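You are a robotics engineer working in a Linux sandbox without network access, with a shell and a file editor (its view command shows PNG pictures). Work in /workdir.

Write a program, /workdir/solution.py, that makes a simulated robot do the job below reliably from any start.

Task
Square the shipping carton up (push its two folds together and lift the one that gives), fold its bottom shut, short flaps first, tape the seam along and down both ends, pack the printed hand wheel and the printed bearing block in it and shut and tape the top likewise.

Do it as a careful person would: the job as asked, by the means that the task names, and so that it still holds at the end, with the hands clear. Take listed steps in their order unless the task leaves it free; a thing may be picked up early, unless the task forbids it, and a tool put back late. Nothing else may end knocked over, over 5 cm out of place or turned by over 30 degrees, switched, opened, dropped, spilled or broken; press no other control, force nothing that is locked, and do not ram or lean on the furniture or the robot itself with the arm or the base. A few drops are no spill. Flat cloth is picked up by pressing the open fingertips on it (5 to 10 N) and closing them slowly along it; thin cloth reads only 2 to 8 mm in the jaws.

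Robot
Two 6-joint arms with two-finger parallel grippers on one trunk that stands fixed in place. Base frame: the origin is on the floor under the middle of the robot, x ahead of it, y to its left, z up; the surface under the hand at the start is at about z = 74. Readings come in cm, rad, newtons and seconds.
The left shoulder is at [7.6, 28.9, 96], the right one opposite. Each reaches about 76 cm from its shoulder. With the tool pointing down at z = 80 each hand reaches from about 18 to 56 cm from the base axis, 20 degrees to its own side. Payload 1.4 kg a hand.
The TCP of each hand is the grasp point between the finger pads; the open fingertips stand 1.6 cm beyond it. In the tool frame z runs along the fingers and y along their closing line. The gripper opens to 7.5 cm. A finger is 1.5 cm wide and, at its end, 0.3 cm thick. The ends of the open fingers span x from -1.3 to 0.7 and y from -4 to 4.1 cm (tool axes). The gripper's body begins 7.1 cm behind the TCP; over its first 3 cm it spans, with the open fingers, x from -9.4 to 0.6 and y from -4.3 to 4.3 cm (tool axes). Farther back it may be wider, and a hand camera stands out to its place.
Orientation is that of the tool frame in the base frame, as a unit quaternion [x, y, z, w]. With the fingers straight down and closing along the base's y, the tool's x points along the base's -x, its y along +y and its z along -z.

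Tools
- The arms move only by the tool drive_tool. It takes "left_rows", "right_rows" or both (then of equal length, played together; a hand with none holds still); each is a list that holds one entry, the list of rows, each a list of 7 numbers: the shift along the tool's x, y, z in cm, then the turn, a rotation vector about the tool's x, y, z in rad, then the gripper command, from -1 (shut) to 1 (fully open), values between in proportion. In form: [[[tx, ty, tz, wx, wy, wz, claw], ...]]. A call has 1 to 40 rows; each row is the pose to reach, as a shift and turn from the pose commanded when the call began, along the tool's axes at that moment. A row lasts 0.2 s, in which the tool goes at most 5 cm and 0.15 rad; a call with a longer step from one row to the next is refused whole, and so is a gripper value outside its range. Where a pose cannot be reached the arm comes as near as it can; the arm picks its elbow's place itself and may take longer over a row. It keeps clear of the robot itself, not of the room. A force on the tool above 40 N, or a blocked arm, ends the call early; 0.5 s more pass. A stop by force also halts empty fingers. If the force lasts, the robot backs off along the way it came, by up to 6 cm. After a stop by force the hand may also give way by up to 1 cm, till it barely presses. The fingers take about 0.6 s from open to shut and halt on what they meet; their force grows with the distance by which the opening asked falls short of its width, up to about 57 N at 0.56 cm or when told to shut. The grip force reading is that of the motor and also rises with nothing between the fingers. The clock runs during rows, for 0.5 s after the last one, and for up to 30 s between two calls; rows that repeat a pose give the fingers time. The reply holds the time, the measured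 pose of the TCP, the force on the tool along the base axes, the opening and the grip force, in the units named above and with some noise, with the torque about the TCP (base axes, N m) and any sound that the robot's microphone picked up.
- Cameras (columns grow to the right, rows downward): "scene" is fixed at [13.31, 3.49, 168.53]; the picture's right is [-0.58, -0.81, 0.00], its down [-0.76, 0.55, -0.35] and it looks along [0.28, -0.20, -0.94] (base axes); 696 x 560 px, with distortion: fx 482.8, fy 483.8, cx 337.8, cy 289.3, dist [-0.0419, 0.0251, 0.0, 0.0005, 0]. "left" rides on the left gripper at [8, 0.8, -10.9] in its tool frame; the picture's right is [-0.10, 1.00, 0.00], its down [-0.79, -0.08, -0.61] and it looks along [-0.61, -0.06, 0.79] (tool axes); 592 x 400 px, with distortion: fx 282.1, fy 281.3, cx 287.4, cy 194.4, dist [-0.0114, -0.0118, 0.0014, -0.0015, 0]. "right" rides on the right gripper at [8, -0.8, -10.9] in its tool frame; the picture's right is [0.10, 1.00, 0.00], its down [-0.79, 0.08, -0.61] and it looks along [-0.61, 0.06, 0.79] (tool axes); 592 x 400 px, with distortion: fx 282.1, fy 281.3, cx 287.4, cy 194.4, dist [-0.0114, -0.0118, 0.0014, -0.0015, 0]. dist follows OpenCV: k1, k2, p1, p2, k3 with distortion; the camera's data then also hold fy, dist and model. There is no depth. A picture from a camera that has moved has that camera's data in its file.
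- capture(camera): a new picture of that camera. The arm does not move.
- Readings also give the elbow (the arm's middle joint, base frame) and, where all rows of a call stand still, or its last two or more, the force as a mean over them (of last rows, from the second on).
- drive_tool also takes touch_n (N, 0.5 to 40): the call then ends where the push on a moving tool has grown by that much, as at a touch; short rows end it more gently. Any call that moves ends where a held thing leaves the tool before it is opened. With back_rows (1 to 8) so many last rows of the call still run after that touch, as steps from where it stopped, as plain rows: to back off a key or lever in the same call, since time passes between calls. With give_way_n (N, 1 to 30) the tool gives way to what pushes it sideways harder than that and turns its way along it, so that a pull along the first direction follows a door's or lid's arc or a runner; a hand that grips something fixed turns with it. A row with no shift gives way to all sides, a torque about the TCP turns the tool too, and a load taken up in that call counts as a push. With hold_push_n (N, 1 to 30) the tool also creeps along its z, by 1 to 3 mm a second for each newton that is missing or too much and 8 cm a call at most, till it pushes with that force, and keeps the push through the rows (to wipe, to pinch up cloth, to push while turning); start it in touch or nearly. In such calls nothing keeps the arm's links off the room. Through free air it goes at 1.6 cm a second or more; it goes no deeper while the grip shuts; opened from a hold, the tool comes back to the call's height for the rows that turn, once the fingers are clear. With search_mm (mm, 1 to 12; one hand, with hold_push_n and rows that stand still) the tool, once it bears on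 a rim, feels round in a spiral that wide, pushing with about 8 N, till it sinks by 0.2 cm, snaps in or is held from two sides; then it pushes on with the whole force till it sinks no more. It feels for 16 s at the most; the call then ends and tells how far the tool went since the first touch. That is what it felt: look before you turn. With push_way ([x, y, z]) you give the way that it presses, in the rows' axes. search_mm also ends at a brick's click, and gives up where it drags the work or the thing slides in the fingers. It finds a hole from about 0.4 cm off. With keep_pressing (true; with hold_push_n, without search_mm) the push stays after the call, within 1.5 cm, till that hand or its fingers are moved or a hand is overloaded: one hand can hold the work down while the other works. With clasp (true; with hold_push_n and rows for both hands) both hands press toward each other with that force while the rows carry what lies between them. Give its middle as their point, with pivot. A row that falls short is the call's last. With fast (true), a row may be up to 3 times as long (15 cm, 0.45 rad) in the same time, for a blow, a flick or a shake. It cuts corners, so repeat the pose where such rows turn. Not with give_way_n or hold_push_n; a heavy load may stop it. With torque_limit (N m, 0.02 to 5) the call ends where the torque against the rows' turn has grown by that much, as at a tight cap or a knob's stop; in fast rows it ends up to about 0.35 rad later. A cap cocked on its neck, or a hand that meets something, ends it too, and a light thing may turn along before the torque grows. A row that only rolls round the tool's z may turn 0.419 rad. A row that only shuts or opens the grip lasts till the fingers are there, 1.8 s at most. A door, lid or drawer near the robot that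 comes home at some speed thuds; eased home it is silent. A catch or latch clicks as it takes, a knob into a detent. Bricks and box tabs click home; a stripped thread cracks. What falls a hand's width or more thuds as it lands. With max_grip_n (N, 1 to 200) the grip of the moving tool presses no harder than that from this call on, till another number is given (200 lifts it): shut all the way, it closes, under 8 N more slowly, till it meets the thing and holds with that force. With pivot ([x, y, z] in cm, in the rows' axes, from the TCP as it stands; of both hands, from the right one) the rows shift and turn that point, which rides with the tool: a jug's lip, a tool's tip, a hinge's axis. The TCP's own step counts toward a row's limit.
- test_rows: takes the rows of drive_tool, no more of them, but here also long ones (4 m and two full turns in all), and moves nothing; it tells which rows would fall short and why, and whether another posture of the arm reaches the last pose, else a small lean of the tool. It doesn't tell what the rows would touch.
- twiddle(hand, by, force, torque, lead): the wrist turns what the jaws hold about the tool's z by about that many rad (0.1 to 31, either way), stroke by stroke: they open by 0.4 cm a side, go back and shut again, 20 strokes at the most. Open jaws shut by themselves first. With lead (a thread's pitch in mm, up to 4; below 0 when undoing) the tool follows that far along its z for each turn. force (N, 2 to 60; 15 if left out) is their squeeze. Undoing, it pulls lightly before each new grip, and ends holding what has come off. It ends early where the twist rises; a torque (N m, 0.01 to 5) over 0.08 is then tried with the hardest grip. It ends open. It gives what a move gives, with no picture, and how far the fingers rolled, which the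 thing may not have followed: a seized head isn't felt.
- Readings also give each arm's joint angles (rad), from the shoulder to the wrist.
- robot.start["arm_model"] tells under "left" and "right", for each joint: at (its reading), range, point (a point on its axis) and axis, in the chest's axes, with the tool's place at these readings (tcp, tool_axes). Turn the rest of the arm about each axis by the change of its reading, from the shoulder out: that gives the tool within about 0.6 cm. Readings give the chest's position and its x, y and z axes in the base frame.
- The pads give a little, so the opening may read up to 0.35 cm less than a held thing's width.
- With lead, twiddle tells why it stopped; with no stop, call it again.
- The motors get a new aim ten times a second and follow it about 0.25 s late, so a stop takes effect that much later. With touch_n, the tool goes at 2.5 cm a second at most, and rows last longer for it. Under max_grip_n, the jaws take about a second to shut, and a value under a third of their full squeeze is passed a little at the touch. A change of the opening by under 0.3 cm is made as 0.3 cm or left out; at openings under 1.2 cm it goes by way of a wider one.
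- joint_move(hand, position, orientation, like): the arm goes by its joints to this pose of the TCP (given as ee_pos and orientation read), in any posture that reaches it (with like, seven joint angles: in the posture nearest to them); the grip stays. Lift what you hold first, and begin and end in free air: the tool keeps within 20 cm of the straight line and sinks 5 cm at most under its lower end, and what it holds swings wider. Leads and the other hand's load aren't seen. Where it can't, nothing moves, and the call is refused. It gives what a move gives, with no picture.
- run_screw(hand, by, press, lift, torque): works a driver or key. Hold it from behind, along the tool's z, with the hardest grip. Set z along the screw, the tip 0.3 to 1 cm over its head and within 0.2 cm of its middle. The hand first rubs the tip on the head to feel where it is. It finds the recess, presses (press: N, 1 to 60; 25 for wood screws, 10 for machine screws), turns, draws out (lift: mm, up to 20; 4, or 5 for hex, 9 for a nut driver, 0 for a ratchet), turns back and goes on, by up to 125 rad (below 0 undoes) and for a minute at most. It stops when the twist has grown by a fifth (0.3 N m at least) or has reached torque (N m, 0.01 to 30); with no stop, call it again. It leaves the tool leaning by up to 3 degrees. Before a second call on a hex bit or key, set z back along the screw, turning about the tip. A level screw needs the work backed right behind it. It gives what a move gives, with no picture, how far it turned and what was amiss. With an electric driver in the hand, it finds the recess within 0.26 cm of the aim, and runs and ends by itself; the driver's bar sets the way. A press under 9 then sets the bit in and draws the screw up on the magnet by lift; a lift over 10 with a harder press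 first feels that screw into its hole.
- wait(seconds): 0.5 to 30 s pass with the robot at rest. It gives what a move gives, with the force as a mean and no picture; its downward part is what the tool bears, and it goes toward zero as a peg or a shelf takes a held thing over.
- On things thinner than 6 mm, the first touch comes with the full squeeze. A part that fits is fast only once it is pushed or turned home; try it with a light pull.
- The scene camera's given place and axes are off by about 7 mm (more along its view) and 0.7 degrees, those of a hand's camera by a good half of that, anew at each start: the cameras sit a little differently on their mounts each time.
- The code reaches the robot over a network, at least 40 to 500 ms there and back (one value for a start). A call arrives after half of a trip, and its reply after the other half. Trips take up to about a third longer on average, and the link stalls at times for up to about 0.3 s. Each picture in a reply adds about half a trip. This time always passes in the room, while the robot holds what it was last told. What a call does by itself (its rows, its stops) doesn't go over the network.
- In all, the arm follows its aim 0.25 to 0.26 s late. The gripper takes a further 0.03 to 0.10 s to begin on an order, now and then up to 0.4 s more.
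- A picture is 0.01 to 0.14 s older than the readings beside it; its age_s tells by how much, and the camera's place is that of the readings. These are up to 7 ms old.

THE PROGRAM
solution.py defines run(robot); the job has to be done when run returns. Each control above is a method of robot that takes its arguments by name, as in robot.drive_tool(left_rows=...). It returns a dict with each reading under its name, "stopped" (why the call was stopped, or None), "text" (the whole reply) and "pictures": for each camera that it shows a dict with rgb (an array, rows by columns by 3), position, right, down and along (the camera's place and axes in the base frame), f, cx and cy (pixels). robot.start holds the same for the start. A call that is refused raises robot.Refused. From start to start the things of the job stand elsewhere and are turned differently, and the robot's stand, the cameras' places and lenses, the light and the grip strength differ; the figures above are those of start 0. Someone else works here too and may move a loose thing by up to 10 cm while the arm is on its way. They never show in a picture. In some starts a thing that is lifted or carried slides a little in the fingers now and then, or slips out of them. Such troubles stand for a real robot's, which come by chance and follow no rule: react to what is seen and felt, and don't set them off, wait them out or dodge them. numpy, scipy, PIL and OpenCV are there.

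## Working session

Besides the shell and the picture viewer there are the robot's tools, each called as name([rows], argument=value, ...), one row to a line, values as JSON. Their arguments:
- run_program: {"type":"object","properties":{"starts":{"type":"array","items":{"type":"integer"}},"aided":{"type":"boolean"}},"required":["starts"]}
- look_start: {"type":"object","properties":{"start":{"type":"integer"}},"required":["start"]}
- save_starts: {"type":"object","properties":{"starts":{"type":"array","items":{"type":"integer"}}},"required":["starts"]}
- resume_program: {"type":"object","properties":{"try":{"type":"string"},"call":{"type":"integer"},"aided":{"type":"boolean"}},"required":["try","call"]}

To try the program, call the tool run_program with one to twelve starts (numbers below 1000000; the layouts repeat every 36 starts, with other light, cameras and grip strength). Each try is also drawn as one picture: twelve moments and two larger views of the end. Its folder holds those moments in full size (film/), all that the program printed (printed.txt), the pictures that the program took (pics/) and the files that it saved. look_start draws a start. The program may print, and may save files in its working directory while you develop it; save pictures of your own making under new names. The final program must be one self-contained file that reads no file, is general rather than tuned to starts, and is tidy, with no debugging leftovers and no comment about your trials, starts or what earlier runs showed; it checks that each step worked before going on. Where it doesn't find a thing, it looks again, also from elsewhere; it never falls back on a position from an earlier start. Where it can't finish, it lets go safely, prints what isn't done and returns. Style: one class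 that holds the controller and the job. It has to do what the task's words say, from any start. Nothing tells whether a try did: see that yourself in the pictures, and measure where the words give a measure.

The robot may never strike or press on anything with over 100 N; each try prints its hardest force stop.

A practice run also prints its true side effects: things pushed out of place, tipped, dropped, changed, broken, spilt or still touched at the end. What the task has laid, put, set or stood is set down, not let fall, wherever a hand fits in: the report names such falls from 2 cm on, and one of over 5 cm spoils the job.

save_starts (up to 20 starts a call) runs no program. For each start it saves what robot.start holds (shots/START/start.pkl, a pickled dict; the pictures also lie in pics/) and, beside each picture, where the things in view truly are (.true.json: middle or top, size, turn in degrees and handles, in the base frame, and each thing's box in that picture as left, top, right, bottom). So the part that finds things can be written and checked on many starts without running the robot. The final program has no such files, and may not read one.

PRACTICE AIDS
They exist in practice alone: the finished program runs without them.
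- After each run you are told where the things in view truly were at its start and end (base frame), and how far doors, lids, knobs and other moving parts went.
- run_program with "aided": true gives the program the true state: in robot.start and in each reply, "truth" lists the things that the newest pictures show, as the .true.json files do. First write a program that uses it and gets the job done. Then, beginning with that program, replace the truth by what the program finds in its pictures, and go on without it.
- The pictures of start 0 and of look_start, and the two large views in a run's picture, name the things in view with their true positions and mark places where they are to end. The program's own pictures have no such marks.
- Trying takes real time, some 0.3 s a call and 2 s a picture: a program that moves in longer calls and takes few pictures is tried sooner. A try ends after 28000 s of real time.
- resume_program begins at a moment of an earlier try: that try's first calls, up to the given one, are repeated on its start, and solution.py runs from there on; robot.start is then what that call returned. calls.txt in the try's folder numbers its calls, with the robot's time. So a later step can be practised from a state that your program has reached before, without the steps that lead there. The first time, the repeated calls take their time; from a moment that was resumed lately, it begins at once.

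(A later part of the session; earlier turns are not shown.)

run_program(starts=[112,113,114,115,116,117,118,119,120,121,122,123], aided=true)

```text
start 112: the program ran to its end; ended at 1266 s after 441 calls; force stops 0; side effects: none; picture: runs/104_start112/film.png
truly, at the start (base frame, cm): shipping carton middle [44.4, -4.4, 74.2], turned -90.0 degrees; printed hand wheel middle [36.5, 17.6, 75.5], turned 164.0 degrees; shipping carton inside top [40.2, -4.4, 81.8], turned -90.0 degrees; printed bearing block middle [44.9, 16.7, 75.7], turned -101.0 degrees; red tape gun middle [43.6, -39.4, 76.9], turned 14.0 degrees; stepper driver middle [41.5, -59.0, 75.1], turned 82.0 degrees; stepper driver middle [37.7, -64.5, 75.1], turned -90.0 degrees; shipping carton right bottom flap middle [36.3, -22.4, 74.4], turned to -0.0 degrees (shut 90.0, open 0.0); stepper driver middle [48.9, -59.0, 75.1], turned -5.0 degrees; shipping carton back bottom flap middle [35.9, -19.4, 75.1], turned to 0.0 degrees (shut 90.0, open 0.0); stepper driver middle [45.2, -64.5, 75.1], turned -98.0 degrees; shipping carton right wall middle [44.5, -22.4, 74.4], turned to 2.0 degrees (shut 90.0, open 0.0); shipping carton back wall middle [44.5, -19.4, 75.1], turned to 178.0 degrees (shut 90.0, open 0.0); stepper driver middle [52.7, -64.5, 75.1], turned 100.0 degrees; shipping carton right top flap middle [52.7, -22.4, 74.4], turned to -0.0 degrees (shut 90.0, open 0.0); shipping carton back top flap middle [53.1, -19.3, 75.1], turned to 0.0 degrees (shut 90.0, open 0.0)
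truly, at the end (base frame, cm): shipping carton middle [46.2, 7.2, 79.0], turned -13.0 degrees; printed hand wheel middle [40.6, -2.8, 76.2], turned -37.0 degrees; red tape gun middle [44.0, -39.4, 76.9], turned 15.0 degrees; stepper driver middle [41.5, -59.0, 75.1], turned 82.0 degrees; stepper driver middle [48.9, -59.0, 75.1], turned -5.0 degrees; stepper driver middle [37.7, -64.5, 75.1], turned -90.0 degrees; stepper driver middle [45.2, -64.5, 75.1], turned -98.0 degrees; stepper driver middle [52.7, -64.5, 75.1], turned 100.0 degrees; shipping carton back wall middle [43.2, -7.9, 79.0], turned to 91.6 degrees (shut 90.0, open 0.0); shipping carton back top flap middle [44.0, -4.1, 83.8], turned to 90.3 degrees (shut 90.0, open 0.0); fan mount middle [34.2, -81.0, 74.7], turned -90.0 degrees; shipping carton back bottom flap middle [44.0, -4.1, 74.2], turned to 90.0 degrees (shut 90.0, open 0.0); control unit middle [48.2, -81.0, 78.6], turned -90.0 degrees; shipping carton right top flap middle [51.4, -1.9, 83.2], turned to 92.8 degrees (shut 90.0, open 0.0); shipping carton right wall middle [55.1, -2.7, 79.0], turned to 88.4 degrees (shut 90.0, open 0.0); shipping carton left top flap middle [38.0, 1.3, 83.0], turned to 95.8 degrees (shut 90.0, open 0.0)
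truly, parts that move: shipping carton right bottom flap turns from 90 (shut) to 0 (open) degrees: -0 at the start, -0 to 158.3 on the way, 91.2 at the end; shipping carton back bottom flap turns from 90 (shut) to 0 (open) degrees: 0 at the start, -7 to 90.7 on the way, 90 at the end; shipping carton right wall turns from 90 (shut) to 0 (open) degrees: 2 at the start, 2 to 135 on the way, 88.4 at the end; shipping carton back wall turns from 90 (shut) to 0 (open) degrees: 178 at the start, 45 to 178 on the way, 91.6 at the end; shipping carton right top flap turns from 90 (shut) to 0 (open) degrees: -0 at the start, -0 to 151.1 on the way, 92.8 at the end; shipping carton back top flap turns from 90 (shut) to 0 (open) degrees: 0 at the start, -1.6 to 90.4 on the way, 90.3 at the end; shipping carton left wall turns from 90 (shut) to 0 (open) degrees: 2 at the start, 2 to 135 on the way, 88.4 at the end; shipping carton front bottom flap turns from 90 (shut) to 0 (open) degrees: 0 at the start, 0 to 90.5 on the way, 90 at the end
END None calls 441 t 1266 err [ 0.1 -0.1]
Done: the carton is packed and taped.

start 113: the program ran to its end; ended at 206 s after 92 calls; force stops 0; side effects: none; picture: runs/104_start113/film.png
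truly, at the start (base frame, cm): shipping carton middle [43.2, -20.5, 74.2], turned -90.0 degrees; printed hand wheel middle [30.4, 1.7, 75.5], turned -97.0 degrees; shipping carton inside top [39.0, -20.5, 81.8], turned -90.0 degrees; printed bearing block middle [53.9, -5.1, 75.7], turned -125.0 degrees; shipping carton front bottom flap middle [34.6, -20.5, 74.2], turned to 0.0 degrees (shut 90.0, open 0.0); shipping carton left bottom flap middle [35.0, -17.5, 74.8], turned to 0.0 degrees (shut 90.0, open 0.0); shipping carton back bottom flap middle [34.6, -35.5, 75.1], turned to 0.0 degrees (shut 90.0, open 0.0); shipping carton left wall middle [43.2, -17.5, 74.8], turned to 2.0 degrees (shut 90.0, open 0.0); shipping carton back wall middle [43.2, -35.5, 75.1], turned to 178.0 degrees (shut 90.0, open 0.0); shipping carton left top flap middle [51.4, -17.5, 74.8], turned to 0.0 degrees (shut 90.0, open 0.0); shipping carton front top flap middle [51.8, -20.5, 74.2], turned to 0.0 degrees (shut 90.0, open 0.0); shipping carton back top flap middle [51.8, -35.5, 75.1], turned to 0.0 degrees (shut 90.0, open 0.0); red tape gun middle [46.6, -59.1, 76.9], turned 10.0 degrees
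truly, at the end (base frame, cm): shipping carton middle [43.2, -20.5, 74.2], turned -90.0 degrees; printed hand wheel middle [30.4, 1.7, 75.5], turned -97.0 degrees; shipping carton inside top [39.0, -20.5, 81.8], turned -90.0 degrees; printed bearing block middle [53.9, -5.1, 75.7], turned -125.0 degrees; red tape gun middle [46.6, -59.1, 76.9], turned 10.0 degrees; shipping carton right bottom flap middle [35.0, -38.5, 74.4], turned to -0.0 degrees (shut 90.0, open 0.0); shipping carton back wall middle [43.2, -35.5, 75.1], turned to 178.0 degrees (shut 90.0, open 0.0); shipping carton back bottom flap middle [34.6, -35.5, 75.1], turned to 0.0 degrees (shut 90.0, open 0.0); shipping carton back top flap middle [51.8, -35.5, 75.1], turned to 0.0 degrees (shut 90.0, open 0.0); stepper driver middle [41.5, -74.0, 75.1], turned 82.0 degrees; stepper driver middle [48.9, -74.0, 75.1], turned -5.0 degrees; stepper driver middle [45.2, -79.5, 75.1], turned -98.0 degrees; stepper driver middle [37.7, -79.5, 75.1], turned -90.0 degrees; shipping carton front bottom flap middle [34.6, -20.5, 74.2], turned to 0.0 degrees (shut 90.0, open 0.0); stepper driver middle [52.7, -79.5, 75.1], turned 100.0 degrees; shipping carton front top flap middle [51.8, -20.5, 74.2], turned to 0.0 degrees (shut 90.0, open 0.0)
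truly, parts that move: shipping carton front bottom flap turns from 90 (shut) to 0 (open) degrees: 0 at the start, 0 to 0 on the way, 0 at the end; shipping carton left bottom flap turns from 90 (shut) to 0 (open) degrees: 0 at the start, 0 to 0 on the way, 0 at the end; shipping carton back bottom flap turns from 90 (shut) to 0 (open) degrees: 0 at the start, 0 to 0 on the way, 0 at the end; shipping carton left wall turns from 90 (shut) to 0 (open) degrees: 2 at the start, 2 to 2 on the way, 2 at the end; shipping carton back wall turns from 90 (shut) to 0 (open) degrees: 178 at the start, 178 to 178 on the way, 178 at the end; shipping carton left top flap turns from 90 (shut) to 0 (open) degrees: 0 at the start, 0 to 0 on the way, 0 at the end; shipping carton front top flap turns from 90 (shut) to 0 (open) degrees: 0 at the start, 0 to 0 on the way, 0 at the end; shipping carton back top flap turns from 90 (shut) to 0 (open) degrees: 0 at the start, 0 to 0 on the way, 0 at the end
T1 open the flat carton @13: the block was moved open_up>make_room>clear_away>store>pick>see_close
T2 open the flat carton @18: the block was moved open_up>make_room>clear_away>store>pick>see_close
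T3 open the flat carton @23: the block was moved open_up>make_room>clear_away>store>pick>see_close
T4 open the flat carton @28: the block was moved open_up>make_room>clear_away>store>pick>see_close
T5 open the flat carton @33: the block was moved open_up>make_room>clear_away>store>pick>see_close
T6 open the flat carton @38: the block was moved open_up>make_room>clear_away>store>pick>see_close
T7 open the flat carton @43: the block was moved open_up>make_room>clear_away>store>pick>see_close
T8 open the flat carton @48: the block was moved open_up>make_room>clear_away>store>pick>see_close
T9 open the flat carton @53: the block was moved open_up>make_room>clear_away>store>pick>see_close
T10 open the flat carton @58: the block was moved open_up>make_room>clear_away>store>pick>see_close
T11 open the flat carton @63: the block was moved open_up>make_room>clear_away>store>pick>see_close
T12 open the flat carton @68: the block was moved open_up>make_room>clear_away>store>pick>see_close
T13 open the flat carton @73: the block was moved open_up>make_room>clear_away>store>pick>see_close
T14 open the flat carton @78: the block was moved open_up>make_room>clear_away>store>pick>see_close
T15 open the flat carton @83: the block was moved open_up>make_room>clear_away>store>pick>see_close
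T16 open the flat carton @88: the block was moved open_up>make_room>clear_away>store>pick>see_close
Not done: could not open the flat carton nor do what comes after it. Last trouble: the block was moved

start 114: the program ran to its end; ended at 561 s after 191 calls; force stops 0; side effects: none; picture: runs/104_start114/film.png
truly, at the start (base frame, cm): shipping carton middle [47.1, -20.2, 74.2], turned -75.0 degrees; printed hand wheel middle [46.2, 1.4, 75.5], turned 130.0 degrees; shipping carton inside top [43.0, -21.4, 81.8], turned -75.0 degrees; printed bearing block middle [36.6, -1.6, 75.7], turned 74.0 degrees; shipping carton front bottom flap middle [38.8, -22.5, 74.2], turned to 0.0 degrees (shut 90.0, open 0.0); shipping carton back bottom flap middle [42.8, -37.0, 75.1], turned to 0.0 degrees (shut 90.0, open 0.0); shipping carton left bottom flap middle [38.4, -19.5, 74.8], turned to 0.0 degrees (shut 90.0, open 0.0); shipping carton back wall middle [51.1, -34.7, 75.1], turned to 178.0 degrees (shut 90.0, open 0.0); shipping carton left wall middle [46.3, -17.3, 74.8], turned to 2.0 degrees (shut 90.0, open 0.0); shipping carton front top flap middle [55.4, -17.9, 74.2], turned to 0.0 degrees (shut 90.0, open 0.0); shipping carton left top flap middle [54.2, -15.1, 74.8], turned to 0.0 degrees (shut 90.0, open 0.0); shipping carton back top flap middle [59.4, -32.4, 75.1], turned to 0.0 degrees (shut 90.0, open 0.0); red tape gun middle [53.5, -56.3, 76.9], turned 16.0 degrees
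truly, at the end (base frame, cm): shipping carton middle [40.4, -13.9, 86.4], turned -21.0 degrees; printed hand wheel middle [53.9, 5.1, 75.5], turned 100.0 degrees; shipping carton inside top [43.2, -6.7, 90.6], turned -21.0 degrees; printed bearing block middle [61.3, 5.2, 75.7], turned 158.0 degrees; shipping carton front bottom flap middle [41.5, -11.0, 93.5], turned to 53.4 degrees (shut 90.0, open 0.0); shipping carton left bottom flap middle [36.7, -4.1, 90.6], turned to 93.4 degrees (shut 90.0, open 0.0); shipping carton front top flap middle [40.4, -13.9, 77.8], turned to -0.0 degrees (shut 90.0, open 0.0); shipping carton left wall middle [33.2, -2.8, 86.4], turned to 90.8 degrees (shut 90.0, open 0.0); shipping carton right bottom flap middle [49.5, -9.3, 90.8], turned to 91.0 degrees (shut 90.0, open 0.0); shipping carton back bottom flap middle [44.7, -2.3, 93.5], turned to 53.3 degrees (shut 90.0, open 0.0); shipping carton left top flap middle [33.2, -2.8, 78.2], turned to 0.0 degrees (shut 90.0, open 0.0); shipping carton back wall middle [45.8, 0.5, 86.4], turned to 89.2 degrees (shut 90.0, open 0.0)
truly, parts that move: shipping carton front bottom flap turns from 90 (shut) to 0 (open) degrees: 0 at the start, 0 to 90.5 on the way, 53.4 at the end; shipping carton back bottom flap turns from 90 (shut) to 0 (open) degrees: 0 at the start, -5.7 to 90.4 on the way, 53.3 at the end; shipping carton left bottom flap turns from 90 (shut) to 0 (open) degrees: 0 at the start, -0.3 to 157.3 on the way, 93.4 at the end; shipping carton back wall turns from 90 (shut) to 0 (open) degrees: 178 at the start, 45 to 178 on the way, 89.2 at the end; shipping carton left wall turns from 90 (shut) to 0 (open) degrees: 2 at the start, 2 to 135 on the way, 90.8 at the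 end; shipping carton front top flap turns from 90 (shut) to 0 (open) degrees: 0 at the start, -0.9 to 3.9 on the way, -0 at the end; shipping carton left top flap turns from 90 (shut) to 0 (open) degrees: 0 at the start, 0 to 0 on the way, 0 at the end; shipping carton back top flap turns from 90 (shut) to 0 (open) degrees: 0 at the start, -0.1 to 3.4 on the way, 1.4 at the end
T9 tape the bottom @162: stopped in row 6 (right hand): the held thing left the tool; the commanded  tape>feel_for_carton>roll>roll
T10 lay the gun ready @172: a pose is out of reach swivel_gun>take_gun
T11 lay the gun ready @174: a pose is out of reach swivel_gun>take_gun
T12 lay the gun ready @176: a pose is out of reach swivel_gun>take_gun
T13 lay the gun ready @178: a pose is out of reach swivel_gun>take_gun
T14 lay the gun ready @180: a pose is out of reach swivel_gun>take_gun
T15 lay the gun ready @182: a pose is out of reach swivel_gun>take_gun
T16 lay the gun ready @184: a pose is out of reach swivel_gun>take_gun
T17 lay the gun ready @186: a pose is out of reach swivel_gun>take_gun
T18 lay the gun ready @188: a pose is out of reach swivel_gun>take_gun
Not done: could not lay the gun ready nor do what comes after it. Last trouble: a pose is out of reach

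start 115: the program ran to its end; ended at 153 s after 100 calls; force stops 0; side effects: none; picture: runs/104_start115/film.png
truly, at the start (base frame, cm): printed hand wheel middle [23.9, 12.1, 75.5], turned 75.0 degrees; shipping carton inside top [46.7, -5.4, 81.8], turned -179.0 degrees; printed bearing block middle [48.1, 9.4, 75.7], turned -25.0 degrees; red tape gun middle [41.6, -49.1, 76.9], turned 10.0 degrees; stepper driver middle [36.5, -64.0, 75.1], turned 82.0 degrees; stepper driver middle [43.9, -64.0, 75.1], turned -5.0 degrees; stepper driver middle [32.7, -69.5, 75.1], turned -90.0 degrees; stepper driver middle [40.2, -69.5, 75.1], turned -98.0 degrees; stepper driver middle [47.7, -69.5, 75.1], turned 100.0 degrees; fan mount middle [29.2, -86.0, 74.7], turned -90.0 degrees; shipping carton back top flap middle [32.0, -18.6, 75.1], turned to 0.0 degrees (shut 90.0, open 0.0); control unit middle [43.2, -86.0, 78.6], turned -90.0 degrees; shipping carton right top flap middle [29.0, -18.3, 74.4], turned to -0.0 degrees (shut 90.0, open 0.0); shipping carton front top flap middle [47.0, -18.2, 74.2], turned to 0.0 degrees (shut 90.0, open 0.0); shipping carton left top flap middle [50.0, -17.8, 74.8], turned to 0.0 degrees (shut 90.0, open 0.0)
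truly, at the end (base frame, cm): shipping carton middle [46.8, -9.6, 74.2], turned -179.0 degrees; printed hand wheel middle [23.9, 12.1, 75.5], turned 75.0 degrees; shipping carton inside top [46.7, -5.4, 81.8], turned -179.0 degrees; printed bearing block middle [48.1, 9.4, 75.7], turned -25.0 degrees; shipping carton back bottom flap middle [31.6, -1.3, 75.1], turned to 0.0 degrees (shut 90.0, open 0.0); shipping carton front bottom flap middle [46.6, -1.0, 74.2], turned to 0.0 degrees (shut 90.0, open 0.0); shipping carton right bottom flap middle [28.6, -1.8, 74.4], turned to -0.0 degrees (shut 90.0, open 0.0); stepper driver middle [32.7, -69.5, 75.1], turned -90.0 degrees; shipping carton left bottom flap middle [49.6, -1.3, 74.8], turned to 0.0 degrees (shut 90.0, open 0.0); stepper driver middle [36.5, -64.0, 75.1], turned 82.0 degrees; shipping carton back wall middle [31.8, -10.0, 75.1], turned to 178.0 degrees (shut 90.0, open 0.0); fan mount middle [29.2, -86.0, 74.7], turned -90.0 degrees; stepper driver middle [40.2, -69.5, 75.1], turned -98.0 degrees; shipping carton right wall middle [28.8, -10.0, 74.4], turned to 2.0 degrees (shut 90.0, open 0.0); shipping carton left wall middle [49.8, -9.5, 74.8], turned to 2.0 degrees (shut 90.0, open 0.0); stepper driver middle [43.9, -64.0, 75.1], turned -5.0 degrees
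truly, parts that move: shipping carton back top flap turns from 90 (shut) to 0 (open) degrees: 0 at the start, 0 to 0 on the way, 0 at the end; shipping carton right top flap turns from 90 (shut) to 0 (open) degrees: -0 at the start, -0 to -0 on the way, -0 at the end; shipping carton front top flap turns from 90 (shut) to 0 (open) degrees: 0 at the start, 0 to 0 on the way, 0 at the end; shipping carton left top flap turns from 90 (shut) to 0 (open) degrees: 0 at the start, 0 to 0 on the way, 0 at the end; shipping carton left wall turns from 90 (shut) to 0 (open) degrees: 2 at the start, 2 to 2 on the way, 2 at the end; shipping carton front bottom flap turns from 90 (shut) to 0 (open) degrees: 0 at the start, 0 to 0 on the way, 0 at the end; shipping carton left bottom flap turns from 90 (shut) to 0 (open) degrees: 0 at the start, 0 to 0 on the way, 0 at the end; shipping carton back wall turns from 90 (shut) to 0 (open) degrees: 178 at the start, 178 to 178 on the way, 178 at the end
T1 open the flat carton @21: the block was moved open_up>make_room>clear_away>store>pick>see_close
T2 open the flat carton @26: the block was moved open_up>make_room>clear_away>store>pick>see_close
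T3 open the flat carton @31: the block was moved open_up>make_room>clear_away>store>pick>see_close
T4 open the flat carton @36: the block was moved open_up>make_room>clear_away>store>pick>see_close
T5 open the flat carton @41: the block was moved open_up>make_room>clear_away>store>pick>see_close
T6 open the flat carton @46: the block was moved open_up>make_room>clear_away>store>pick>see_close
T7 open the flat carton @51: the block was moved open_up>make_room>clear_away>store>pick>see_close
T8 open the flat carton @56: the block was moved open_up>make_room>clear_away>store>pick>see_close
T9 open the flat carton @61: the block was moved open_up>make_room>clear_away>store>pick>see_close
T10 open the flat carton @66: the block was moved open_up>make_room>clear_away>store>pick>see_close
T11 open the flat carton @71: the block was moved open_up>make_room>clear_away>store>pick>see_close
T12 open the flat carton @76: the block was moved open_up>make_room>clear_away>store>pick>see_close
T13 open the flat carton @81: the block was moved open_up>make_room>clear_away>store>pick>see_close
T14 open the flat carton @86: the block was moved open_up>make_room>clear_away>store>pick>see_close
T15 open the flat carton @91: the block was moved open_up>make_room>clear_away>store>pick>see_close
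T16 open the flat carton @96: the block was moved open_up>make_room>clear_away>store>pick>see_close
Not done: could not open the flat carton nor do what comes after it. Last trouble: the block was moved

start 116: the program ran to its end; ended at 854 s after 393 calls; force stops 0; side effects: none; picture: runs/104_start116/film.png
truly, at the start (base frame, cm): shipping carton middle [49.6, -17.5, 74.2], turned -103.0 degrees; printed hand wheel middle [52.1, 9.9, 75.5], turned 8.0 degrees; shipping carton inside top [45.5, -16.5, 81.8], turned -103.0 degrees; printed bearing block middle [44.0, 3.8, 75.7], turned -54.0 degrees; shipping carton back bottom flap middle [37.8, -30.0, 75.1], turned to 0.0 degrees (shut 90.0, open 0.0); shipping carton front bottom flap middle [41.2, -15.5, 74.2], turned to 0.0 degrees (shut 90.0, open 0.0); shipping carton left bottom flap middle [42.3, -12.6, 74.8], turned to 0.0 degrees (shut 90.0, open 0.0); shipping carton back wall middle [46.2, -32.0, 75.1], turned to 178.0 degrees (shut 90.0, open 0.0); shipping carton left wall middle [50.3, -14.5, 74.8], turned to 2.0 degrees (shut 90.0, open 0.0); shipping carton back top flap middle [54.6, -34.1, 75.1], turned to 0.0 degrees (shut 90.0, open 0.0); shipping carton left top flap middle [58.4, -16.5, 74.8], turned to 0.0 degrees (shut 90.0, open 0.0); shipping carton front top flap middle [58.0, -19.5, 74.2], turned to 0.0 degrees (shut 90.0, open 0.0); red tape gun middle [48.8, -52.7, 76.9], turned 13.0 degrees
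truly, at the end (base frame, cm): shipping carton middle [46.3, -1.9, 74.2], turned -92.0 degrees; printed hand wheel middle [57.0, 14.1, 75.5], turned -36.0 degrees; shipping carton inside top [42.1, -1.7, 81.8], turned -92.0 degrees; printed bearing block middle [34.0, 14.5, 75.7], turned -20.0 degrees; shipping carton left wall middle [46.4, 1.2, 74.8], turned to 2.0 degrees (shut 90.0, open 0.0); shipping carton left bottom flap middle [38.1, 1.4, 74.8], turned to 0.1 degrees (shut 90.0, open 0.0); shipping carton left top flap middle [54.6, 0.9, 74.8], turned to 0.1 degrees (shut 90.0, open 0.0); shipping carton right wall middle [45.8, -19.9, 74.4], turned to 2.0 degrees (shut 90.0, open 0.0); shipping carton back wall middle [45.9, -16.8, 75.1], turned to 178.0 degrees (shut 90.0, open 0.0); shipping carton front bottom flap middle [37.7, -1.6, 74.2], turned to 0.0 degrees (shut 90.0, open 0.0); shipping carton front top flap middle [54.9, -2.1, 74.2], turned to 0.0 degrees (shut 90.0, open 0.0); shipping carton right top flap middle [54.1, -20.1, 74.4], turned to 0.2 degrees (shut 90.0, open 0.0); shipping carton back top flap middle [54.5, -17.1, 75.1], turned to 0.2 degrees (shut 90.0, open 0.0); shipping carton back bottom flap middle [37.3, -16.6, 75.1], turned to 0.2 degrees (shut 90.0, open 0.0); red tape gun middle [48.8, -52.7, 76.9], turned 13.0 degrees; carton leaflet middle [85.6, -17.1, 87.3], turned -87.0 degrees
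truly, parts that move: shipping carton back bottom flap turns from 90 (shut) to 0 (open) degrees: 0 at the start, 0 to 0.2 on the way, 0.2 at the end; shipping carton front bottom flap turns from 90 (shut) to 0 (open) degrees: 0 at the start, 0 to 0 on the way, 0 at the end; shipping carton left bottom flap turns from 90 (shut) to 0 (open) degrees: 0 at the start, 0 to 0.1 on the way, 0.1 at the end; shipping carton back wall turns from 90 (shut) to 0 (open) degrees: 178 at the start, 178 to 178 on the way, 178 at the end; shipping carton left wall turns from 90 (shut) to 0 (open) degrees: 2 at the start, 2 to 2 on the way, 2 at the end; shipping carton back top flap turns from 90 (shut) to 0 (open) degrees: 0 at the start, 0 to 0.2 on the way, 0.2 at the end; shipping carton left top flap turns from 90 (shut) to 0 (open) degrees: 0 at the start, 0 to 0.1 on the way, 0.1 at the end; shipping carton front top flap turns from 90 (shut) to 0 (open) degrees: 0 at the start, 0 to 0.1 on the way, 0 at the end
T3 open the flat carton @72: the wheel was moved open_up>make_room>clear_away>store>pick>see_close
Not done: could not open the flat carton nor do what comes after it. Last trouble: the wheel was moved

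start 117: the program ran to its end; ended at 1253 s after 449 calls; force stops 0; side effects: none; picture: runs/104_start117/film.png
truly, at the start (base frame, cm): shipping carton middle [45.9, -10.9, 74.2], turned -86.0 degrees; printed hand wheel middle [35.6, 8.7, 75.5], turned 158.0 degrees; shipping carton inside top [41.7, -11.2, 81.8], turned -86.0 degrees; printed bearing block middle [46.3, 9.5, 75.7], turned 164.0 degrees; shipping carton back bottom flap middle [38.3, -26.4, 75.1], turned to 0.0 degrees (shut 90.0, open 0.0); shipping carton front bottom flap middle [37.2, -11.5, 74.2], turned to 0.0 degrees (shut 90.0, open 0.0); shipping carton back wall middle [46.9, -25.8, 75.1], turned to 178.0 degrees (shut 90.0, open 0.0); shipping carton left bottom flap middle [37.4, -8.4, 74.8], turned to 0.0 degrees (shut 90.0, open 0.0); shipping carton left wall middle [45.6, -7.9, 74.8], turned to 2.0 degrees (shut 90.0, open 0.0); shipping carton back top flap middle [55.5, -25.2, 75.1], turned to 0.0 degrees (shut 90.0, open 0.0); shipping carton front top flap middle [54.5, -10.2, 74.2], turned to 0.0 degrees (shut 90.0, open 0.0); shipping carton left top flap middle [53.9, -7.3, 74.8], turned to 0.0 degrees (shut 90.0, open 0.0); red tape gun middle [50.2, -45.8, 76.9], turned 2.0 degrees
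truly, at the end (base frame, cm): shipping carton middle [47.3, 7.1, 79.0], turned -16.0 degrees; printed bearing block middle [42.4, 4.0, 76.1], turned 1.0 degrees; red tape gun middle [50.7, -46.2, 76.9], turned 1.0 degrees; stepper driver middle [46.5, -64.0, 75.1], turned 82.0 degrees; stepper driver middle [53.9, -64.0, 75.1], turned -5.0 degrees; stepper driver middle [42.7, -69.5, 75.1], turned -90.0 degrees; stepper driver middle [50.2, -69.5, 75.1], turned -98.0 degrees; stepper driver middle [57.7, -69.5, 75.1], turned 100.0 degrees; control unit middle [53.2, -86.0, 78.6], turned -90.0 degrees; shipping carton back wall middle [43.2, -7.7, 79.0], turned to 90.6 degrees (shut 90.0, open 0.0); shipping carton back top flap middle [44.3, -4.1, 83.8], turned to 90.5 degrees (shut 90.0, open 0.0)
truly, parts that move: shipping carton back bottom flap turns from 90 (shut) to 0 (open) degrees: 0 at the start, -7.3 to 90.7 on the way, 90 at the end; shipping carton front bottom flap turns from 90 (shut) to 0 (open) degrees: 0 at the start, -2.3 to 90.6 on the way, 90 at the end; shipping carton back wall turns from 90 (shut) to 0 (open) degrees: 178 at the start, 45 to 178 on the way, 90.6 at the end; shipping carton left bottom flap turns from 90 (shut) to 0 (open) degrees: 0 at the start, 0 to 158.8 on the way, 89.9 at the end; shipping carton left wall turns from 90 (shut) to 0 (open) degrees: 2 at the start, 2 to 135 on the way, 89.4 at the end; shipping carton back top flap turns from 90 (shut) to 0 (open) degrees: 0 at the start, -1.6 to 90.6 on the way, 90.5 at the end; shipping carton front top flap turns from 90 (shut) to 0 (open) degrees: 0 at the start, 0 to 90.7 on the way, 90.7 at the end; shipping carton left top flap turns from 90 (shut) to 0 (open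) degrees: 0 at the start, -8 to 139.8 on the way, 96.1 at the end
END None calls 449 t 1252 err [ 0.3 -0.3]
Done: the carton is packed and taped.

start 118: the program ran to its end; ended at 1268 s after 505 calls; force stops 2, the hardest at 46 N; side effects: cb driver1 was pushed out of place; picture: runs/104_start118/film.png
truly, at the start (base frame, cm): printed hand wheel middle [59.0, 1.0, 75.5], turned -139.0 degrees; shipping carton inside top [49.0, -15.5, 81.8], turned -90.0 degrees; printed bearing block middle [43.4, 11.3, 75.7], turned 150.0 degrees; shipping carton back bottom flap middle [44.6, -30.5, 75.1], turned to 0.0 degrees (shut 90.0, open 0.0); shipping carton front bottom flap middle [44.6, -15.5, 74.2], turned to 0.0 degrees (shut 90.0, open 0.0); shipping carton right bottom flap middle [45.0, -33.5, 74.4], turned to -0.0 degrees (shut 90.0, open 0.0); shipping carton left bottom flap middle [45.0, -12.5, 74.8], turned to 0.0 degrees (shut 90.0, open 0.0); shipping carton back wall middle [53.2, -30.5, 75.1], turned to 178.0 degrees (shut 90.0, open 0.0); shipping carton right wall middle [53.2, -33.5, 74.4], turned to 2.0 degrees (shut 90.0, open 0.0); shipping carton left wall middle [53.2, -12.5, 74.8], turned to 2.0 degrees (shut 90.0, open 0.0); shipping carton back top flap middle [61.8, -30.5, 75.1], turned to 0.0 degrees (shut 90.0, open 0.0); shipping carton right top flap middle [61.4, -33.5, 74.4], turned to -0.0 degrees (shut 90.0, open 0.0); shipping carton front top flap middle [61.8, -15.5, 74.2], turned to 0.0 degrees (shut 90.0, open 0.0); shipping carton left top flap middle [61.4, -12.5, 74.8], turned to 0.0 degrees (shut 90.0, open 0.0)
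truly, at the end (base frame, cm): shipping carton middle [49.8, 8.1, 79.0], turned -19.0 degrees; printed hand wheel middle [47.0, -1.8, 75.9], turned 50.0 degrees; shipping carton inside top [47.3, 0.9, 74.8], turned -19.0 degrees; stepper driver middle [47.7, -74.5, 75.1], turned -90.0 degrees; fan mount middle [44.2, -91.0, 74.7], turned -90.0 degrees; stepper driver middle [55.2, -74.5, 75.1], turned -98.0 degrees; stepper driver middle [57.4, -70.4, 75.1], turned 24.0 degrees; red tape gun middle [55.2, -59.9, 76.9], turned 38.0 degrees
truly, parts that move: shipping carton back bottom flap turns from 90 (shut) to 0 (open) degrees: 0 at the start, -9.2 to 90.4 on the way, 90 at the end; shipping carton front bottom flap turns from 90 (shut) to 0 (open) degrees: 0 at the start, -1.7 to 90.5 on the way, 90 at the end; shipping carton right bottom flap turns from 90 (shut) to 0 (open) degrees: -0 at the start, -0 to 158.6 on the way, 91.1 at the end; shipping carton left bottom flap turns from 90 (shut) to 0 (open) degrees: 0 at the start, 0 to 160.1 on the way, 89.7 at the end; shipping carton back wall turns from 90 (shut) to 0 (open) degrees: 178 at the start, 45 to 178 on the way, 92.6 at the end; shipping carton right wall turns from 90 (shut) to 0 (open) degrees: 2 at the start, 2 to 135 on the way, 87.4 at the end; shipping carton left wall turns from 90 (shut) to 0 (open) degrees: 2 at the start, 2 to 135 on the way, 87.4 at the end; shipping carton back top flap turns from 90 (shut) to 0 (open) degrees: 0 at the start, -5.7 to 90.5 on the way, 90.5 at the end
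T8 lay the gun ready @117: a pose is out of reach swivel_gun>take_gun
T13 pack the block @253: the block was moved pack>pick>see_close
T15 pack the wheel @274: the wheel was moved pack>pick>see_close
T16 pack the wheel @279: the wheel was moved pack>store>pick>see_close
T17 pack the wheel @293: the wheel was moved pack>pick>see_close
T25 put the tape gun back @480: stopped in row 2 (right hand): the force on the tool passed its limit at 46 swivel_gun>set_gun_down
T26 put the tape gun back @490: the gun was moved swivel_gun>take_gun>see_close
T27 put the tape gun back @496: stopped in row 1 (right hand): the force on the tool passed its limit at 40 swivel_gun>take_gun>grip
T28 put the tape gun back @500: a pose is out of reach swivel_gun>take_gun
T29 put the tape gun back @502: a pose is out of reach swivel_gun>take_gun
Not done: could not put the tape gun back nor do what comes after it. Last trouble: a pose is out of reach

start 119: the program ran to its end; ended at 1388 s after 480 calls; force stops 0; side effects: none; picture: runs/104_start119/film.png
truly, at the start (base frame, cm): shipping carton middle [48.9, -16.6, 74.2], turned -58.0 degrees; printed hand wheel middle [44.5, 3.3, 75.5], turned -166.0 degrees; shipping carton inside top [45.4, -18.8, 81.8], turned -58.0 degrees; printed bearing block middle [67.0, 3.2, 75.7], turned -149.0 degrees; shipping carton left bottom flap middle [40.3, -18.4, 74.8], turned to 0.0 degrees (shut 90.0, open 0.0); shipping carton front bottom flap middle [41.6, -21.2, 74.2], turned to 0.0 degrees (shut 90.0, open 0.0); shipping carton left wall middle [47.3, -14.0, 74.8], turned to 2.0 degrees (shut 90.0, open 0.0); shipping carton back bottom flap middle [49.6, -33.8, 75.1], turned to 0.0 degrees (shut 90.0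, open 0.0); shipping carton back wall middle [56.9, -29.2, 75.1], turned to 178.0 degrees (shut 90.0, open 0.0); shipping carton left top flap middle [54.3, -9.6, 74.8], turned to 0.0 degrees (shut 90.0, open 0.0); shipping carton front top flap middle [56.2, -12.0, 74.2], turned to 0.0 degrees (shut 90.0, open 0.0); shipping carton back top flap middle [64.2, -24.6, 75.1], turned to 0.0 degrees (shut 90.0, open 0.0); red tape gun middle [58.9, -56.9, 76.9], turned 31.0 degrees
truly, at the end (base frame, cm): shipping carton middle [51.0, 6.1, 79.0], turned -24.0 degrees; printed hand wheel middle [46.5, -3.5, 76.0], turned -169.0 degrees; shipping carton inside top [48.0, -0.9, 74.8], turned -24.0 degrees; printed bearing block middle [45.8, 3.9, 76.4], turned -19.0 degrees; red tape gun middle [59.3, -58.0, 76.9], turned 26.0 degrees; stepper driver middle [51.5, -74.0, 75.1], turned 82.0 degrees; stepper driver middle [58.9, -74.0, 75.1], turned -5.0 degrees; stepper driver middle [47.7, -79.5, 75.1], turned -90.0 degrees; stepper driver middle [62.7, -79.5, 75.1], turned 100.0 degrees; control unit middle [58.2, -96.0, 78.6], turned -90.0 degrees; fan mount middle [44.2, -96.0, 74.7], turned -90.0 degrees
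truly, parts that move: shipping carton left bottom flap turns from 90 (shut) to 0 (open) degrees: 0 at the start, 0 to 159.8 on the way, 89.7 at the end; shipping carton front bottom flap turns from 90 (shut) to 0 (open) degrees: 0 at the start, -1.8 to 90.5 on the way, 90 at the end; shipping carton left wall turns from 90 (shut) to 0 (open) degrees: 2 at the start, 2 to 133.2 on the way, 87.5 at the end; shipping carton back bottom flap turns from 90 (shut) to 0 (open) degrees: 0 at the start, -5.8 to 90.5 on the way, 90 at the end; shipping carton back wall turns from 90 (shut) to 0 (open) degrees: 178 at the start, 46.8 to 178 on the way, 92.5 at the end; shipping carton left top flap turns from 90 (shut) to 0 (open) degrees: 0 at the start, -6 to 157.2 on the way, 95.4 at the end; shipping carton front top flap turns from 90 (shut) to 0 (open) degrees: 0 at the start, -0.6 to 90.5 on the way, 90.3 at the end; shipping carton back top flap turns from 90 (shut) to 0 (open) degrees: 0 at the start, -2 to 90.4 on the way, 90.4 at the end
T20 tape the top @459: the right arm was held back tape>leave_seam
END None calls 480 t 1387 err [ 0.4 -0.1]
Done: the carton is packed and taped.

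start 120: the program ran to its end; ended at 1288 s after 460 calls; force stops 0; side effects: none; picture: runs/104_start120/film.png
truly, at the start (base frame, cm): shipping carton middle [49.9, -3.8, 74.2], turned -90.0 degrees; printed hand wheel middle [44.3, 23.8, 75.5], turned -159.0 degrees; shipping carton inside top [45.7, -3.9, 81.8], turned -90.0 degrees; printed bearing block middle [57.7, 13.1, 75.7], turned 100.0 degrees; shipping carton back bottom flap middle [41.3, -18.9, 75.1], turned to 0.0 degrees (shut 90.0, open 0.0); shipping carton front bottom flap middle [41.2, -3.9, 74.2], turned to 0.0 degrees (shut 90.0, open 0.0); shipping carton left bottom flap middle [41.6, -0.9, 74.8], turned to 0.0 degrees (shut 90.0, open 0.0); shipping carton back wall middle [50.0, -18.8, 75.1], turned to 178.0 degrees (shut 90.0, open 0.0); shipping carton left wall middle [49.8, -0.8, 74.8], turned to 2.0 degrees (shut 90.0, open 0.0); shipping carton back top flap middle [58.6, -18.8, 75.1], turned to 0.0 degrees (shut 90.0, open 0.0); shipping carton front top flap middle [58.5, -3.8, 74.2], turned to 0.0 degrees (shut 90.0, open 0.0); shipping carton left top flap middle [58.1, -0.8, 74.8], turned to 0.0 degrees (shut 90.0, open 0.0); red tape gun middle [52.6, -42.8, 76.9], turned 6.0 degrees
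truly, at the end (base frame, cm): shipping carton middle [48.2, 7.1, 79.0], turned -14.0 degrees; printed hand wheel middle [41.3, -0.9, 76.2], turned 6.0 degrees; shipping carton inside top [46.4, -0.4, 74.8], turned -14.0 degrees; red tape gun middle [53.9, -43.4, 76.9], turned 6.0 degrees; stepper driver middle [46.5, -54.0, 75.1], turned 82.0 degrees; stepper driver middle [53.9, -54.0, 75.1], turned -5.0 degrees; stepper driver middle [50.2, -59.5, 75.1], turned -98.0 degrees; stepper driver middle [42.7, -59.5, 75.1], turned -90.0 degrees; stepper driver middle [57.7, -59.5, 75.1], turned 100.0 degrees; control unit middle [53.2, -76.0, 78.6], turned -90.0 degrees; fan mount middle [39.2, -76.0, 74.7], turned -90.0 degrees; shipping carton back wall middle [44.7, -7.9, 79.0], turned to 90.6 degrees (shut 90.0, open 0.0); shipping carton back top flap middle [45.6, -4.2, 83.8], turned to 90.5 degrees (shut 90.0, open 0.0); shipping carton back bottom flap middle [45.6, -4.2, 74.2], turned to 90.0 degrees (shut 90.0, open 0.0); control board leaflet middle [78.6, -76.0, 87.3], turned -90.0 degrees; shipping carton right top flap middle [53.1, -2.1, 83.1], turned to 95.4 degrees (shut 90.0, open 0.0)
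truly, parts that move: shipping carton back bottom flap turns from 90 (shut) to 0 (open) degrees: 0 at the start, -7.6 to 90.6 on the way, 90 at the end; shipping carton front bottom flap turns from 90 (shut) to 0 (open) degrees: 0 at the start, -1.9 to 90.5 on the way, 90 at the end; shipping carton left bottom flap turns from 90 (shut) to 0 (open) degrees: 0 at the start, -1.8 to 154.9 on the way, 89.8 at the end; shipping carton back wall turns from 90 (shut) to 0 (open) degrees: 178 at the start, 45 to 178 on the way, 90.6 at the end; shipping carton left wall turns from 90 (shut) to 0 (open) degrees: 2 at the start, 2 to 135 on the way, 89.4 at the end; shipping carton back top flap turns from 90 (shut) to 0 (open) degrees: 0 at the start, -2.2 to 90.6 on the way, 90.5 at the end; shipping carton front top flap turns from 90 (shut) to 0 (open) degrees: 0 at the start, -0.5 to 90.7 on the way, 90.7 at the end; shipping carton left top flap turns from 90 (shut) to 0 (open) degrees: 0 at the start, -8.6 to 150.6 on the way, 96.8 at the end
END None calls 460 t 1287 err [-0.1 -0.3]
Done: the carton is packed and taped.

start 121: the program ran to its end; ended at 1189 s after 440 calls; force stops 0; side effects: none; picture: runs/104_start121/film.png
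truly, at the start (base frame, cm): shipping carton middle [34.1, -9.4, 74.2], turned -55.0 degrees; printed hand wheel middle [26.6, 12.6, 75.5], turned 97.0 degrees; shipping carton inside top [30.7, -11.8, 81.8], turned -55.0 degrees; printed bearing block middle [54.5, 8.3, 75.7], turned -49.0 degrees; shipping carton back wall middle [42.8, -21.7, 75.1], turned to 178.0 degrees (shut 90.0, open 0.0); shipping carton back bottom flap middle [35.7, -26.6, 75.1], turned to 0.0 degrees (shut 90.0, open 0.0); shipping carton left wall middle [32.4, -6.9, 74.8], turned to 2.0 degrees (shut 90.0, open 0.0); shipping carton front bottom flap middle [27.1, -14.4, 74.2], turned to 0.0 degrees (shut 90.0, open 0.0); shipping carton left bottom flap middle [25.7, -11.7, 74.8], turned to 0.0 degrees (shut 90.0, open 0.0); shipping carton back top flap middle [49.8, -16.7, 75.1], turned to 0.0 degrees (shut 90.0, open 0.0); shipping carton front top flap middle [41.2, -4.4, 74.2], turned to 0.0 degrees (shut 90.0, open 0.0); shipping carton left top flap middle [39.1, -2.2, 74.8], turned to 0.0 degrees (shut 90.0, open 0.0); red tape gun middle [40.8, -47.2, 76.9], turned 18.0 degrees; carton leaflet middle [73.8, -23.4, 87.3], turned -91.0 degrees
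truly, at the end (base frame, cm): shipping carton middle [48.4, 2.3, 79.0], turned -17.0 degrees; printed hand wheel middle [41.8, -6.9, 76.2], turned -77.0 degrees; red tape gun middle [40.6, -46.8, 76.9], turned 20.0 degrees; stepper driver middle [36.5, -64.0, 75.1], turned 82.0 degrees; stepper driver middle [43.9, -64.0, 75.1], turned -5.0 degrees; stepper driver middle [40.2, -69.5, 75.1], turned -98.0 degrees; stepper driver middle [47.7, -69.5, 75.1], turned 100.0 degrees; control unit middle [43.2, -86.0, 78.6], turned -90.0 degrees; fan mount middle [29.2, -86.0, 74.7], turned -90.0 degrees; shipping carton back wall middle [44.1, -12.4, 79.0], turned to 90.8 degrees (shut 90.0, open 0.0); shipping carton back top flap middle [45.2, -8.8, 83.8], turned to 90.5 degrees (shut 90.0, open 0.0); shipping carton back bottom flap middle [45.2, -8.8, 74.2], turned to 90.0 degrees (shut 90.0, open 0.0)
truly, parts that move: shipping carton back wall turns from 90 (shut) to 0 (open) degrees: 178 at the start, 45 to 178 on the way, 90.8 at the end; shipping carton back bottom flap turns from 90 (shut) to 0 (open) degrees: 0 at the start, -3.8 to 90.8 on the way, 90 at the end; shipping carton left wall turns from 90 (shut) to 0 (open) degrees: 2 at the start, 2 to 135 on the way, 89.2 at the end; shipping carton front bottom flap turns from 90 (shut) to 0 (open) degrees: 0 at the start, -2.6 to 90.6 on the way, 90.1 at the end; shipping carton left bottom flap turns from 90 (shut) to 0 (open) degrees: 0 at the start, -1.8 to 156.2 on the way, 90 at the end; shipping carton back top flap turns from 90 (shut) to 0 (open) degrees: 0 at the start, -3.1 to 90.5 on the way, 90.5 at the end; shipping carton front top flap turns from 90 (shut) to 0 (open) degrees: 0 at the start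, -0.6 to 90.6 on the way, 90.6 at the end; shipping carton left top flap turns from 90 (shut) to 0 (open) degrees: 0 at the start, -2.9 to 155.6 on the way, 95.8 at the end
END None calls 440 t 1189 err [0.  0.1]
Done: the carton is packed and taped.

start 122: the program ran to its end; ended at 1081 s after 408 calls; force stops 0; side effects: none; picture: runs/104_start122/film.png
truly, at the start (base frame, cm): shipping carton middle [39.6, -3.8, 74.2], turned -117.0 degrees; printed hand wheel middle [28.9, 17.6, 75.5], turned -6.0 degrees; shipping carton inside top [35.9, -1.9, 81.8], turned -117.0 degrees; printed bearing block middle [56.5, 16.6, 75.7], turned 153.0 degrees; shipping carton back bottom flap middle [25.2, -13.3, 75.1], turned to 0.0 degrees (shut 90.0, open 0.0); shipping carton back wall middle [32.9, -17.2, 75.1], turned to 178.0 degrees (shut 90.0, open 0.0); shipping carton front bottom flap middle [31.9, 0.1, 74.2], turned to 0.0 degrees (shut 90.0, open 0.0); shipping carton left bottom flap middle [33.6, 2.6, 74.8], turned to 0.0 degrees (shut 90.0, open 0.0); shipping carton left wall middle [41.0, -1.1, 74.8], turned to 2.0 degrees (shut 90.0, open 0.0); shipping carton back top flap middle [40.6, -21.1, 75.1], turned to 0.0 degrees (shut 90.0, open 0.0); shipping carton front top flap middle [47.4, -7.7, 74.2], turned to 0.0 degrees (shut 90.0, open 0.0); shipping carton left top flap middle [48.4, -4.8, 74.8], turned to 0.0 degrees (shut 90.0, open 0.0)
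truly, at the end (base frame, cm): shipping carton middle [44.0, 5.2, 79.0], turned -15.0 degrees; printed hand wheel middle [37.2, -4.7, 76.2], turned 155.0 degrees; shipping carton inside top [42.1, -2.2, 74.8], turned -15.0 degrees; red tape gun middle [40.2, -44.0, 76.9], turned -3.0 degrees; stepper driver middle [36.5, -59.0, 75.1], turned 82.0 degrees; stepper driver middle [43.9, -59.0, 75.1], turned -5.0 degrees; stepper driver middle [32.7, -64.5, 75.1], turned -90.0 degrees; stepper driver middle [40.2, -64.5, 75.1], turned -98.0 degrees; stepper driver middle [47.7, -64.5, 75.1], turned 100.0 degrees; shipping carton back wall middle [40.5, -9.7, 79.0], turned to 91.7 degrees (shut 90.0, open 0.0); fan mount middle [29.2, -81.0, 74.7], turned -90.0 degrees; control unit middle [43.2, -81.0, 78.6], turned -90.0 degrees; shipping carton back top flap middle [41.5, -6.0, 83.8], turned to 90.4 degrees (shut 90.0, open 0.0); carton leaflet middle [68.5, -21.8, 87.3], turned -91.0 degrees; shipping carton back bottom flap middle [41.5, -6.0, 74.2], turned to 90.0 degrees (shut 90.0, open 0.0); shipping carton right top flap middle [48.9, -4.1, 83.2], turned to 93.5 degrees (shut 90.0, open 0.0)
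truly, parts that move: shipping carton back bottom flap turns from 90 (shut) to 0 (open) degrees: 0 at the start, -5.2 to 90.7 on the way, 90 at the end; shipping carton back wall turns from 90 (shut) to 0 (open) degrees: 178 at the start, 45 to 178 on the way, 91.7 at the end; shipping carton front bottom flap turns from 90 (shut) to 0 (open) degrees: 0 at the start, -1.9 to 90.6 on the way, 90.1 at the end; shipping carton left bottom flap turns from 90 (shut) to 0 (open) degrees: 0 at the start, 0 to 160.5 on the way, 89.9 at the end; shipping carton left wall turns from 90 (shut) to 0 (open) degrees: 2 at the start, 2 to 135 on the way, 88.3 at the end; shipping carton back top flap turns from 90 (shut) to 0 (open) degrees: 0 at the start, -2.7 to 90.6 on the way, 90.4 at the end; shipping carton front top flap turns from 90 (shut) to 0 (open) degrees: 0 at the start, -0.1 to 90.6 on the way, 90.6 at the end; shipping carton left top flap turns from 90 (shut) to 0 (open) degrees: 0 at the start, -7.1 to 158.6 on the way, 97.8 at the end
END None calls 408 t 1080 err [-0.3  0.3]
Done: the carton is packed and taped.

start 123: the program ran to its end; ended at 1445 s after 517 calls; force stops 0; side effects: none; picture: runs/104_start123/film.png
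truly, at the start (base frame, cm): shipping carton middle [45.5, -8.2, 74.2], turned -82.0 degrees; printed hand wheel middle [35.9, 13.7, 75.5], turned -26.0 degrees; shipping carton inside top [41.3, -8.8, 81.8], turned -82.0 degrees; printed bearing block middle [56.4, 16.3, 75.7], turned -122.0 degrees; shipping carton left bottom flap middle [36.9, -6.4, 74.8], turned to 0.0 degrees (shut 90.0, open 0.0); shipping carton front bottom flap middle [36.9, -9.4, 74.2], turned to 0.0 degrees (shut 90.0, open 0.0); shipping carton left wall middle [45.0, -5.2, 74.8], turned to 2.0 degrees (shut 90.0, open 0.0); shipping carton back bottom flap middle [39.0, -24.2, 75.1], turned to 0.0 degrees (shut 90.0, open 0.0); shipping carton back wall middle [47.6, -23.0, 75.1], turned to 178.0 degrees (shut 90.0, open 0.0); shipping carton left top flap middle [53.2, -4.0, 74.8], turned to 0.0 degrees (shut 90.0, open 0.0); shipping carton front top flap middle [54.0, -7.0, 74.2], turned to 0.0 degrees (shut 90.0, open 0.0); shipping carton back top flap middle [56.1, -21.8, 75.1], turned to 0.0 degrees (shut 90.0, open 0.0)
truly, at the end (base frame, cm): shipping carton middle [43.0, -14.8, 79.0], turned 160.0 degrees; printed hand wheel middle [50.1, -5.1, 76.2], turned -58.0 degrees; red tape gun middle [50.3, -48.5, 76.9], turned -10.0 degrees; stepper driver middle [41.5, -59.0, 75.1], turned 82.0 degrees; stepper driver middle [48.9, -59.0, 75.1], turned -5.0 degrees; stepper driver middle [45.2, -64.5, 75.1], turned -98.0 degrees; stepper driver middle [37.7, -64.5, 75.1], turned -90.0 degrees; stepper driver middle [52.7, -64.5, 75.1], turned 100.0 degrees; control unit middle [48.2, -81.0, 78.6], turned -90.0 degrees; shipping carton front top flap middle [44.3, -11.2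, 83.8], turned to 90.4 degrees (shut 90.0, open 0.0); shipping carton left top flap middle [51.9, -10.0, 83.1], turned to 94.2 degrees (shut 90.0, open 0.0); shipping carton left wall middle [55.5, -11.2, 79.0], turned to 88.6 degrees (shut 90.0, open 0.0); control board leaflet middle [73.6, -81.0, 87.3], turned -90.0 degrees; shipping carton right top flap middle [39.0, -5.1, 82.9], turned to 98.1 degrees (shut 90.0, open 0.0)
truly, parts that move: shipping carton left bottom flap turns from 90 (shut) to 0 (open) degrees: 0 at the start, -0.7 to 156.7 on the way, 89.7 at the end; shipping carton front bottom flap turns from 90 (shut) to 0 (open) degrees: 0 at the start, -3.2 to 90.5 on the way, 90 at the end; shipping carton left wall turns from 90 (shut) to 0 (open) degrees: 2 at the start, 2 to 135 on the way, 88.6 at the end; shipping carton back bottom flap turns from 90 (shut) to 0 (open) degrees: 0 at the start, -5 to 90.6 on the way, 90 at the end; shipping carton back wall turns from 90 (shut) to 0 (open) degrees: 178 at the start, 45 to 178 on the way, 91.4 at the end; shipping carton left top flap turns from 90 (shut) to 0 (open) degrees: 0 at the start, -5.9 to 154.9 on the way, 94.2 at the end; shipping carton front top flap turns from 90 (shut) to 0 (open) degrees: 0 at the start, -0.9 to 90.5 on the way, 90.4 at the end; shipping carton back top flap turns from 90 (shut) to 0 (open) degrees: 0 at the start, -1.9 to 90.7 on the way, 90.7 at the end
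END None calls 517 t 1444 err [0.2 0.4]
Done: the carton is packed and taped.
```

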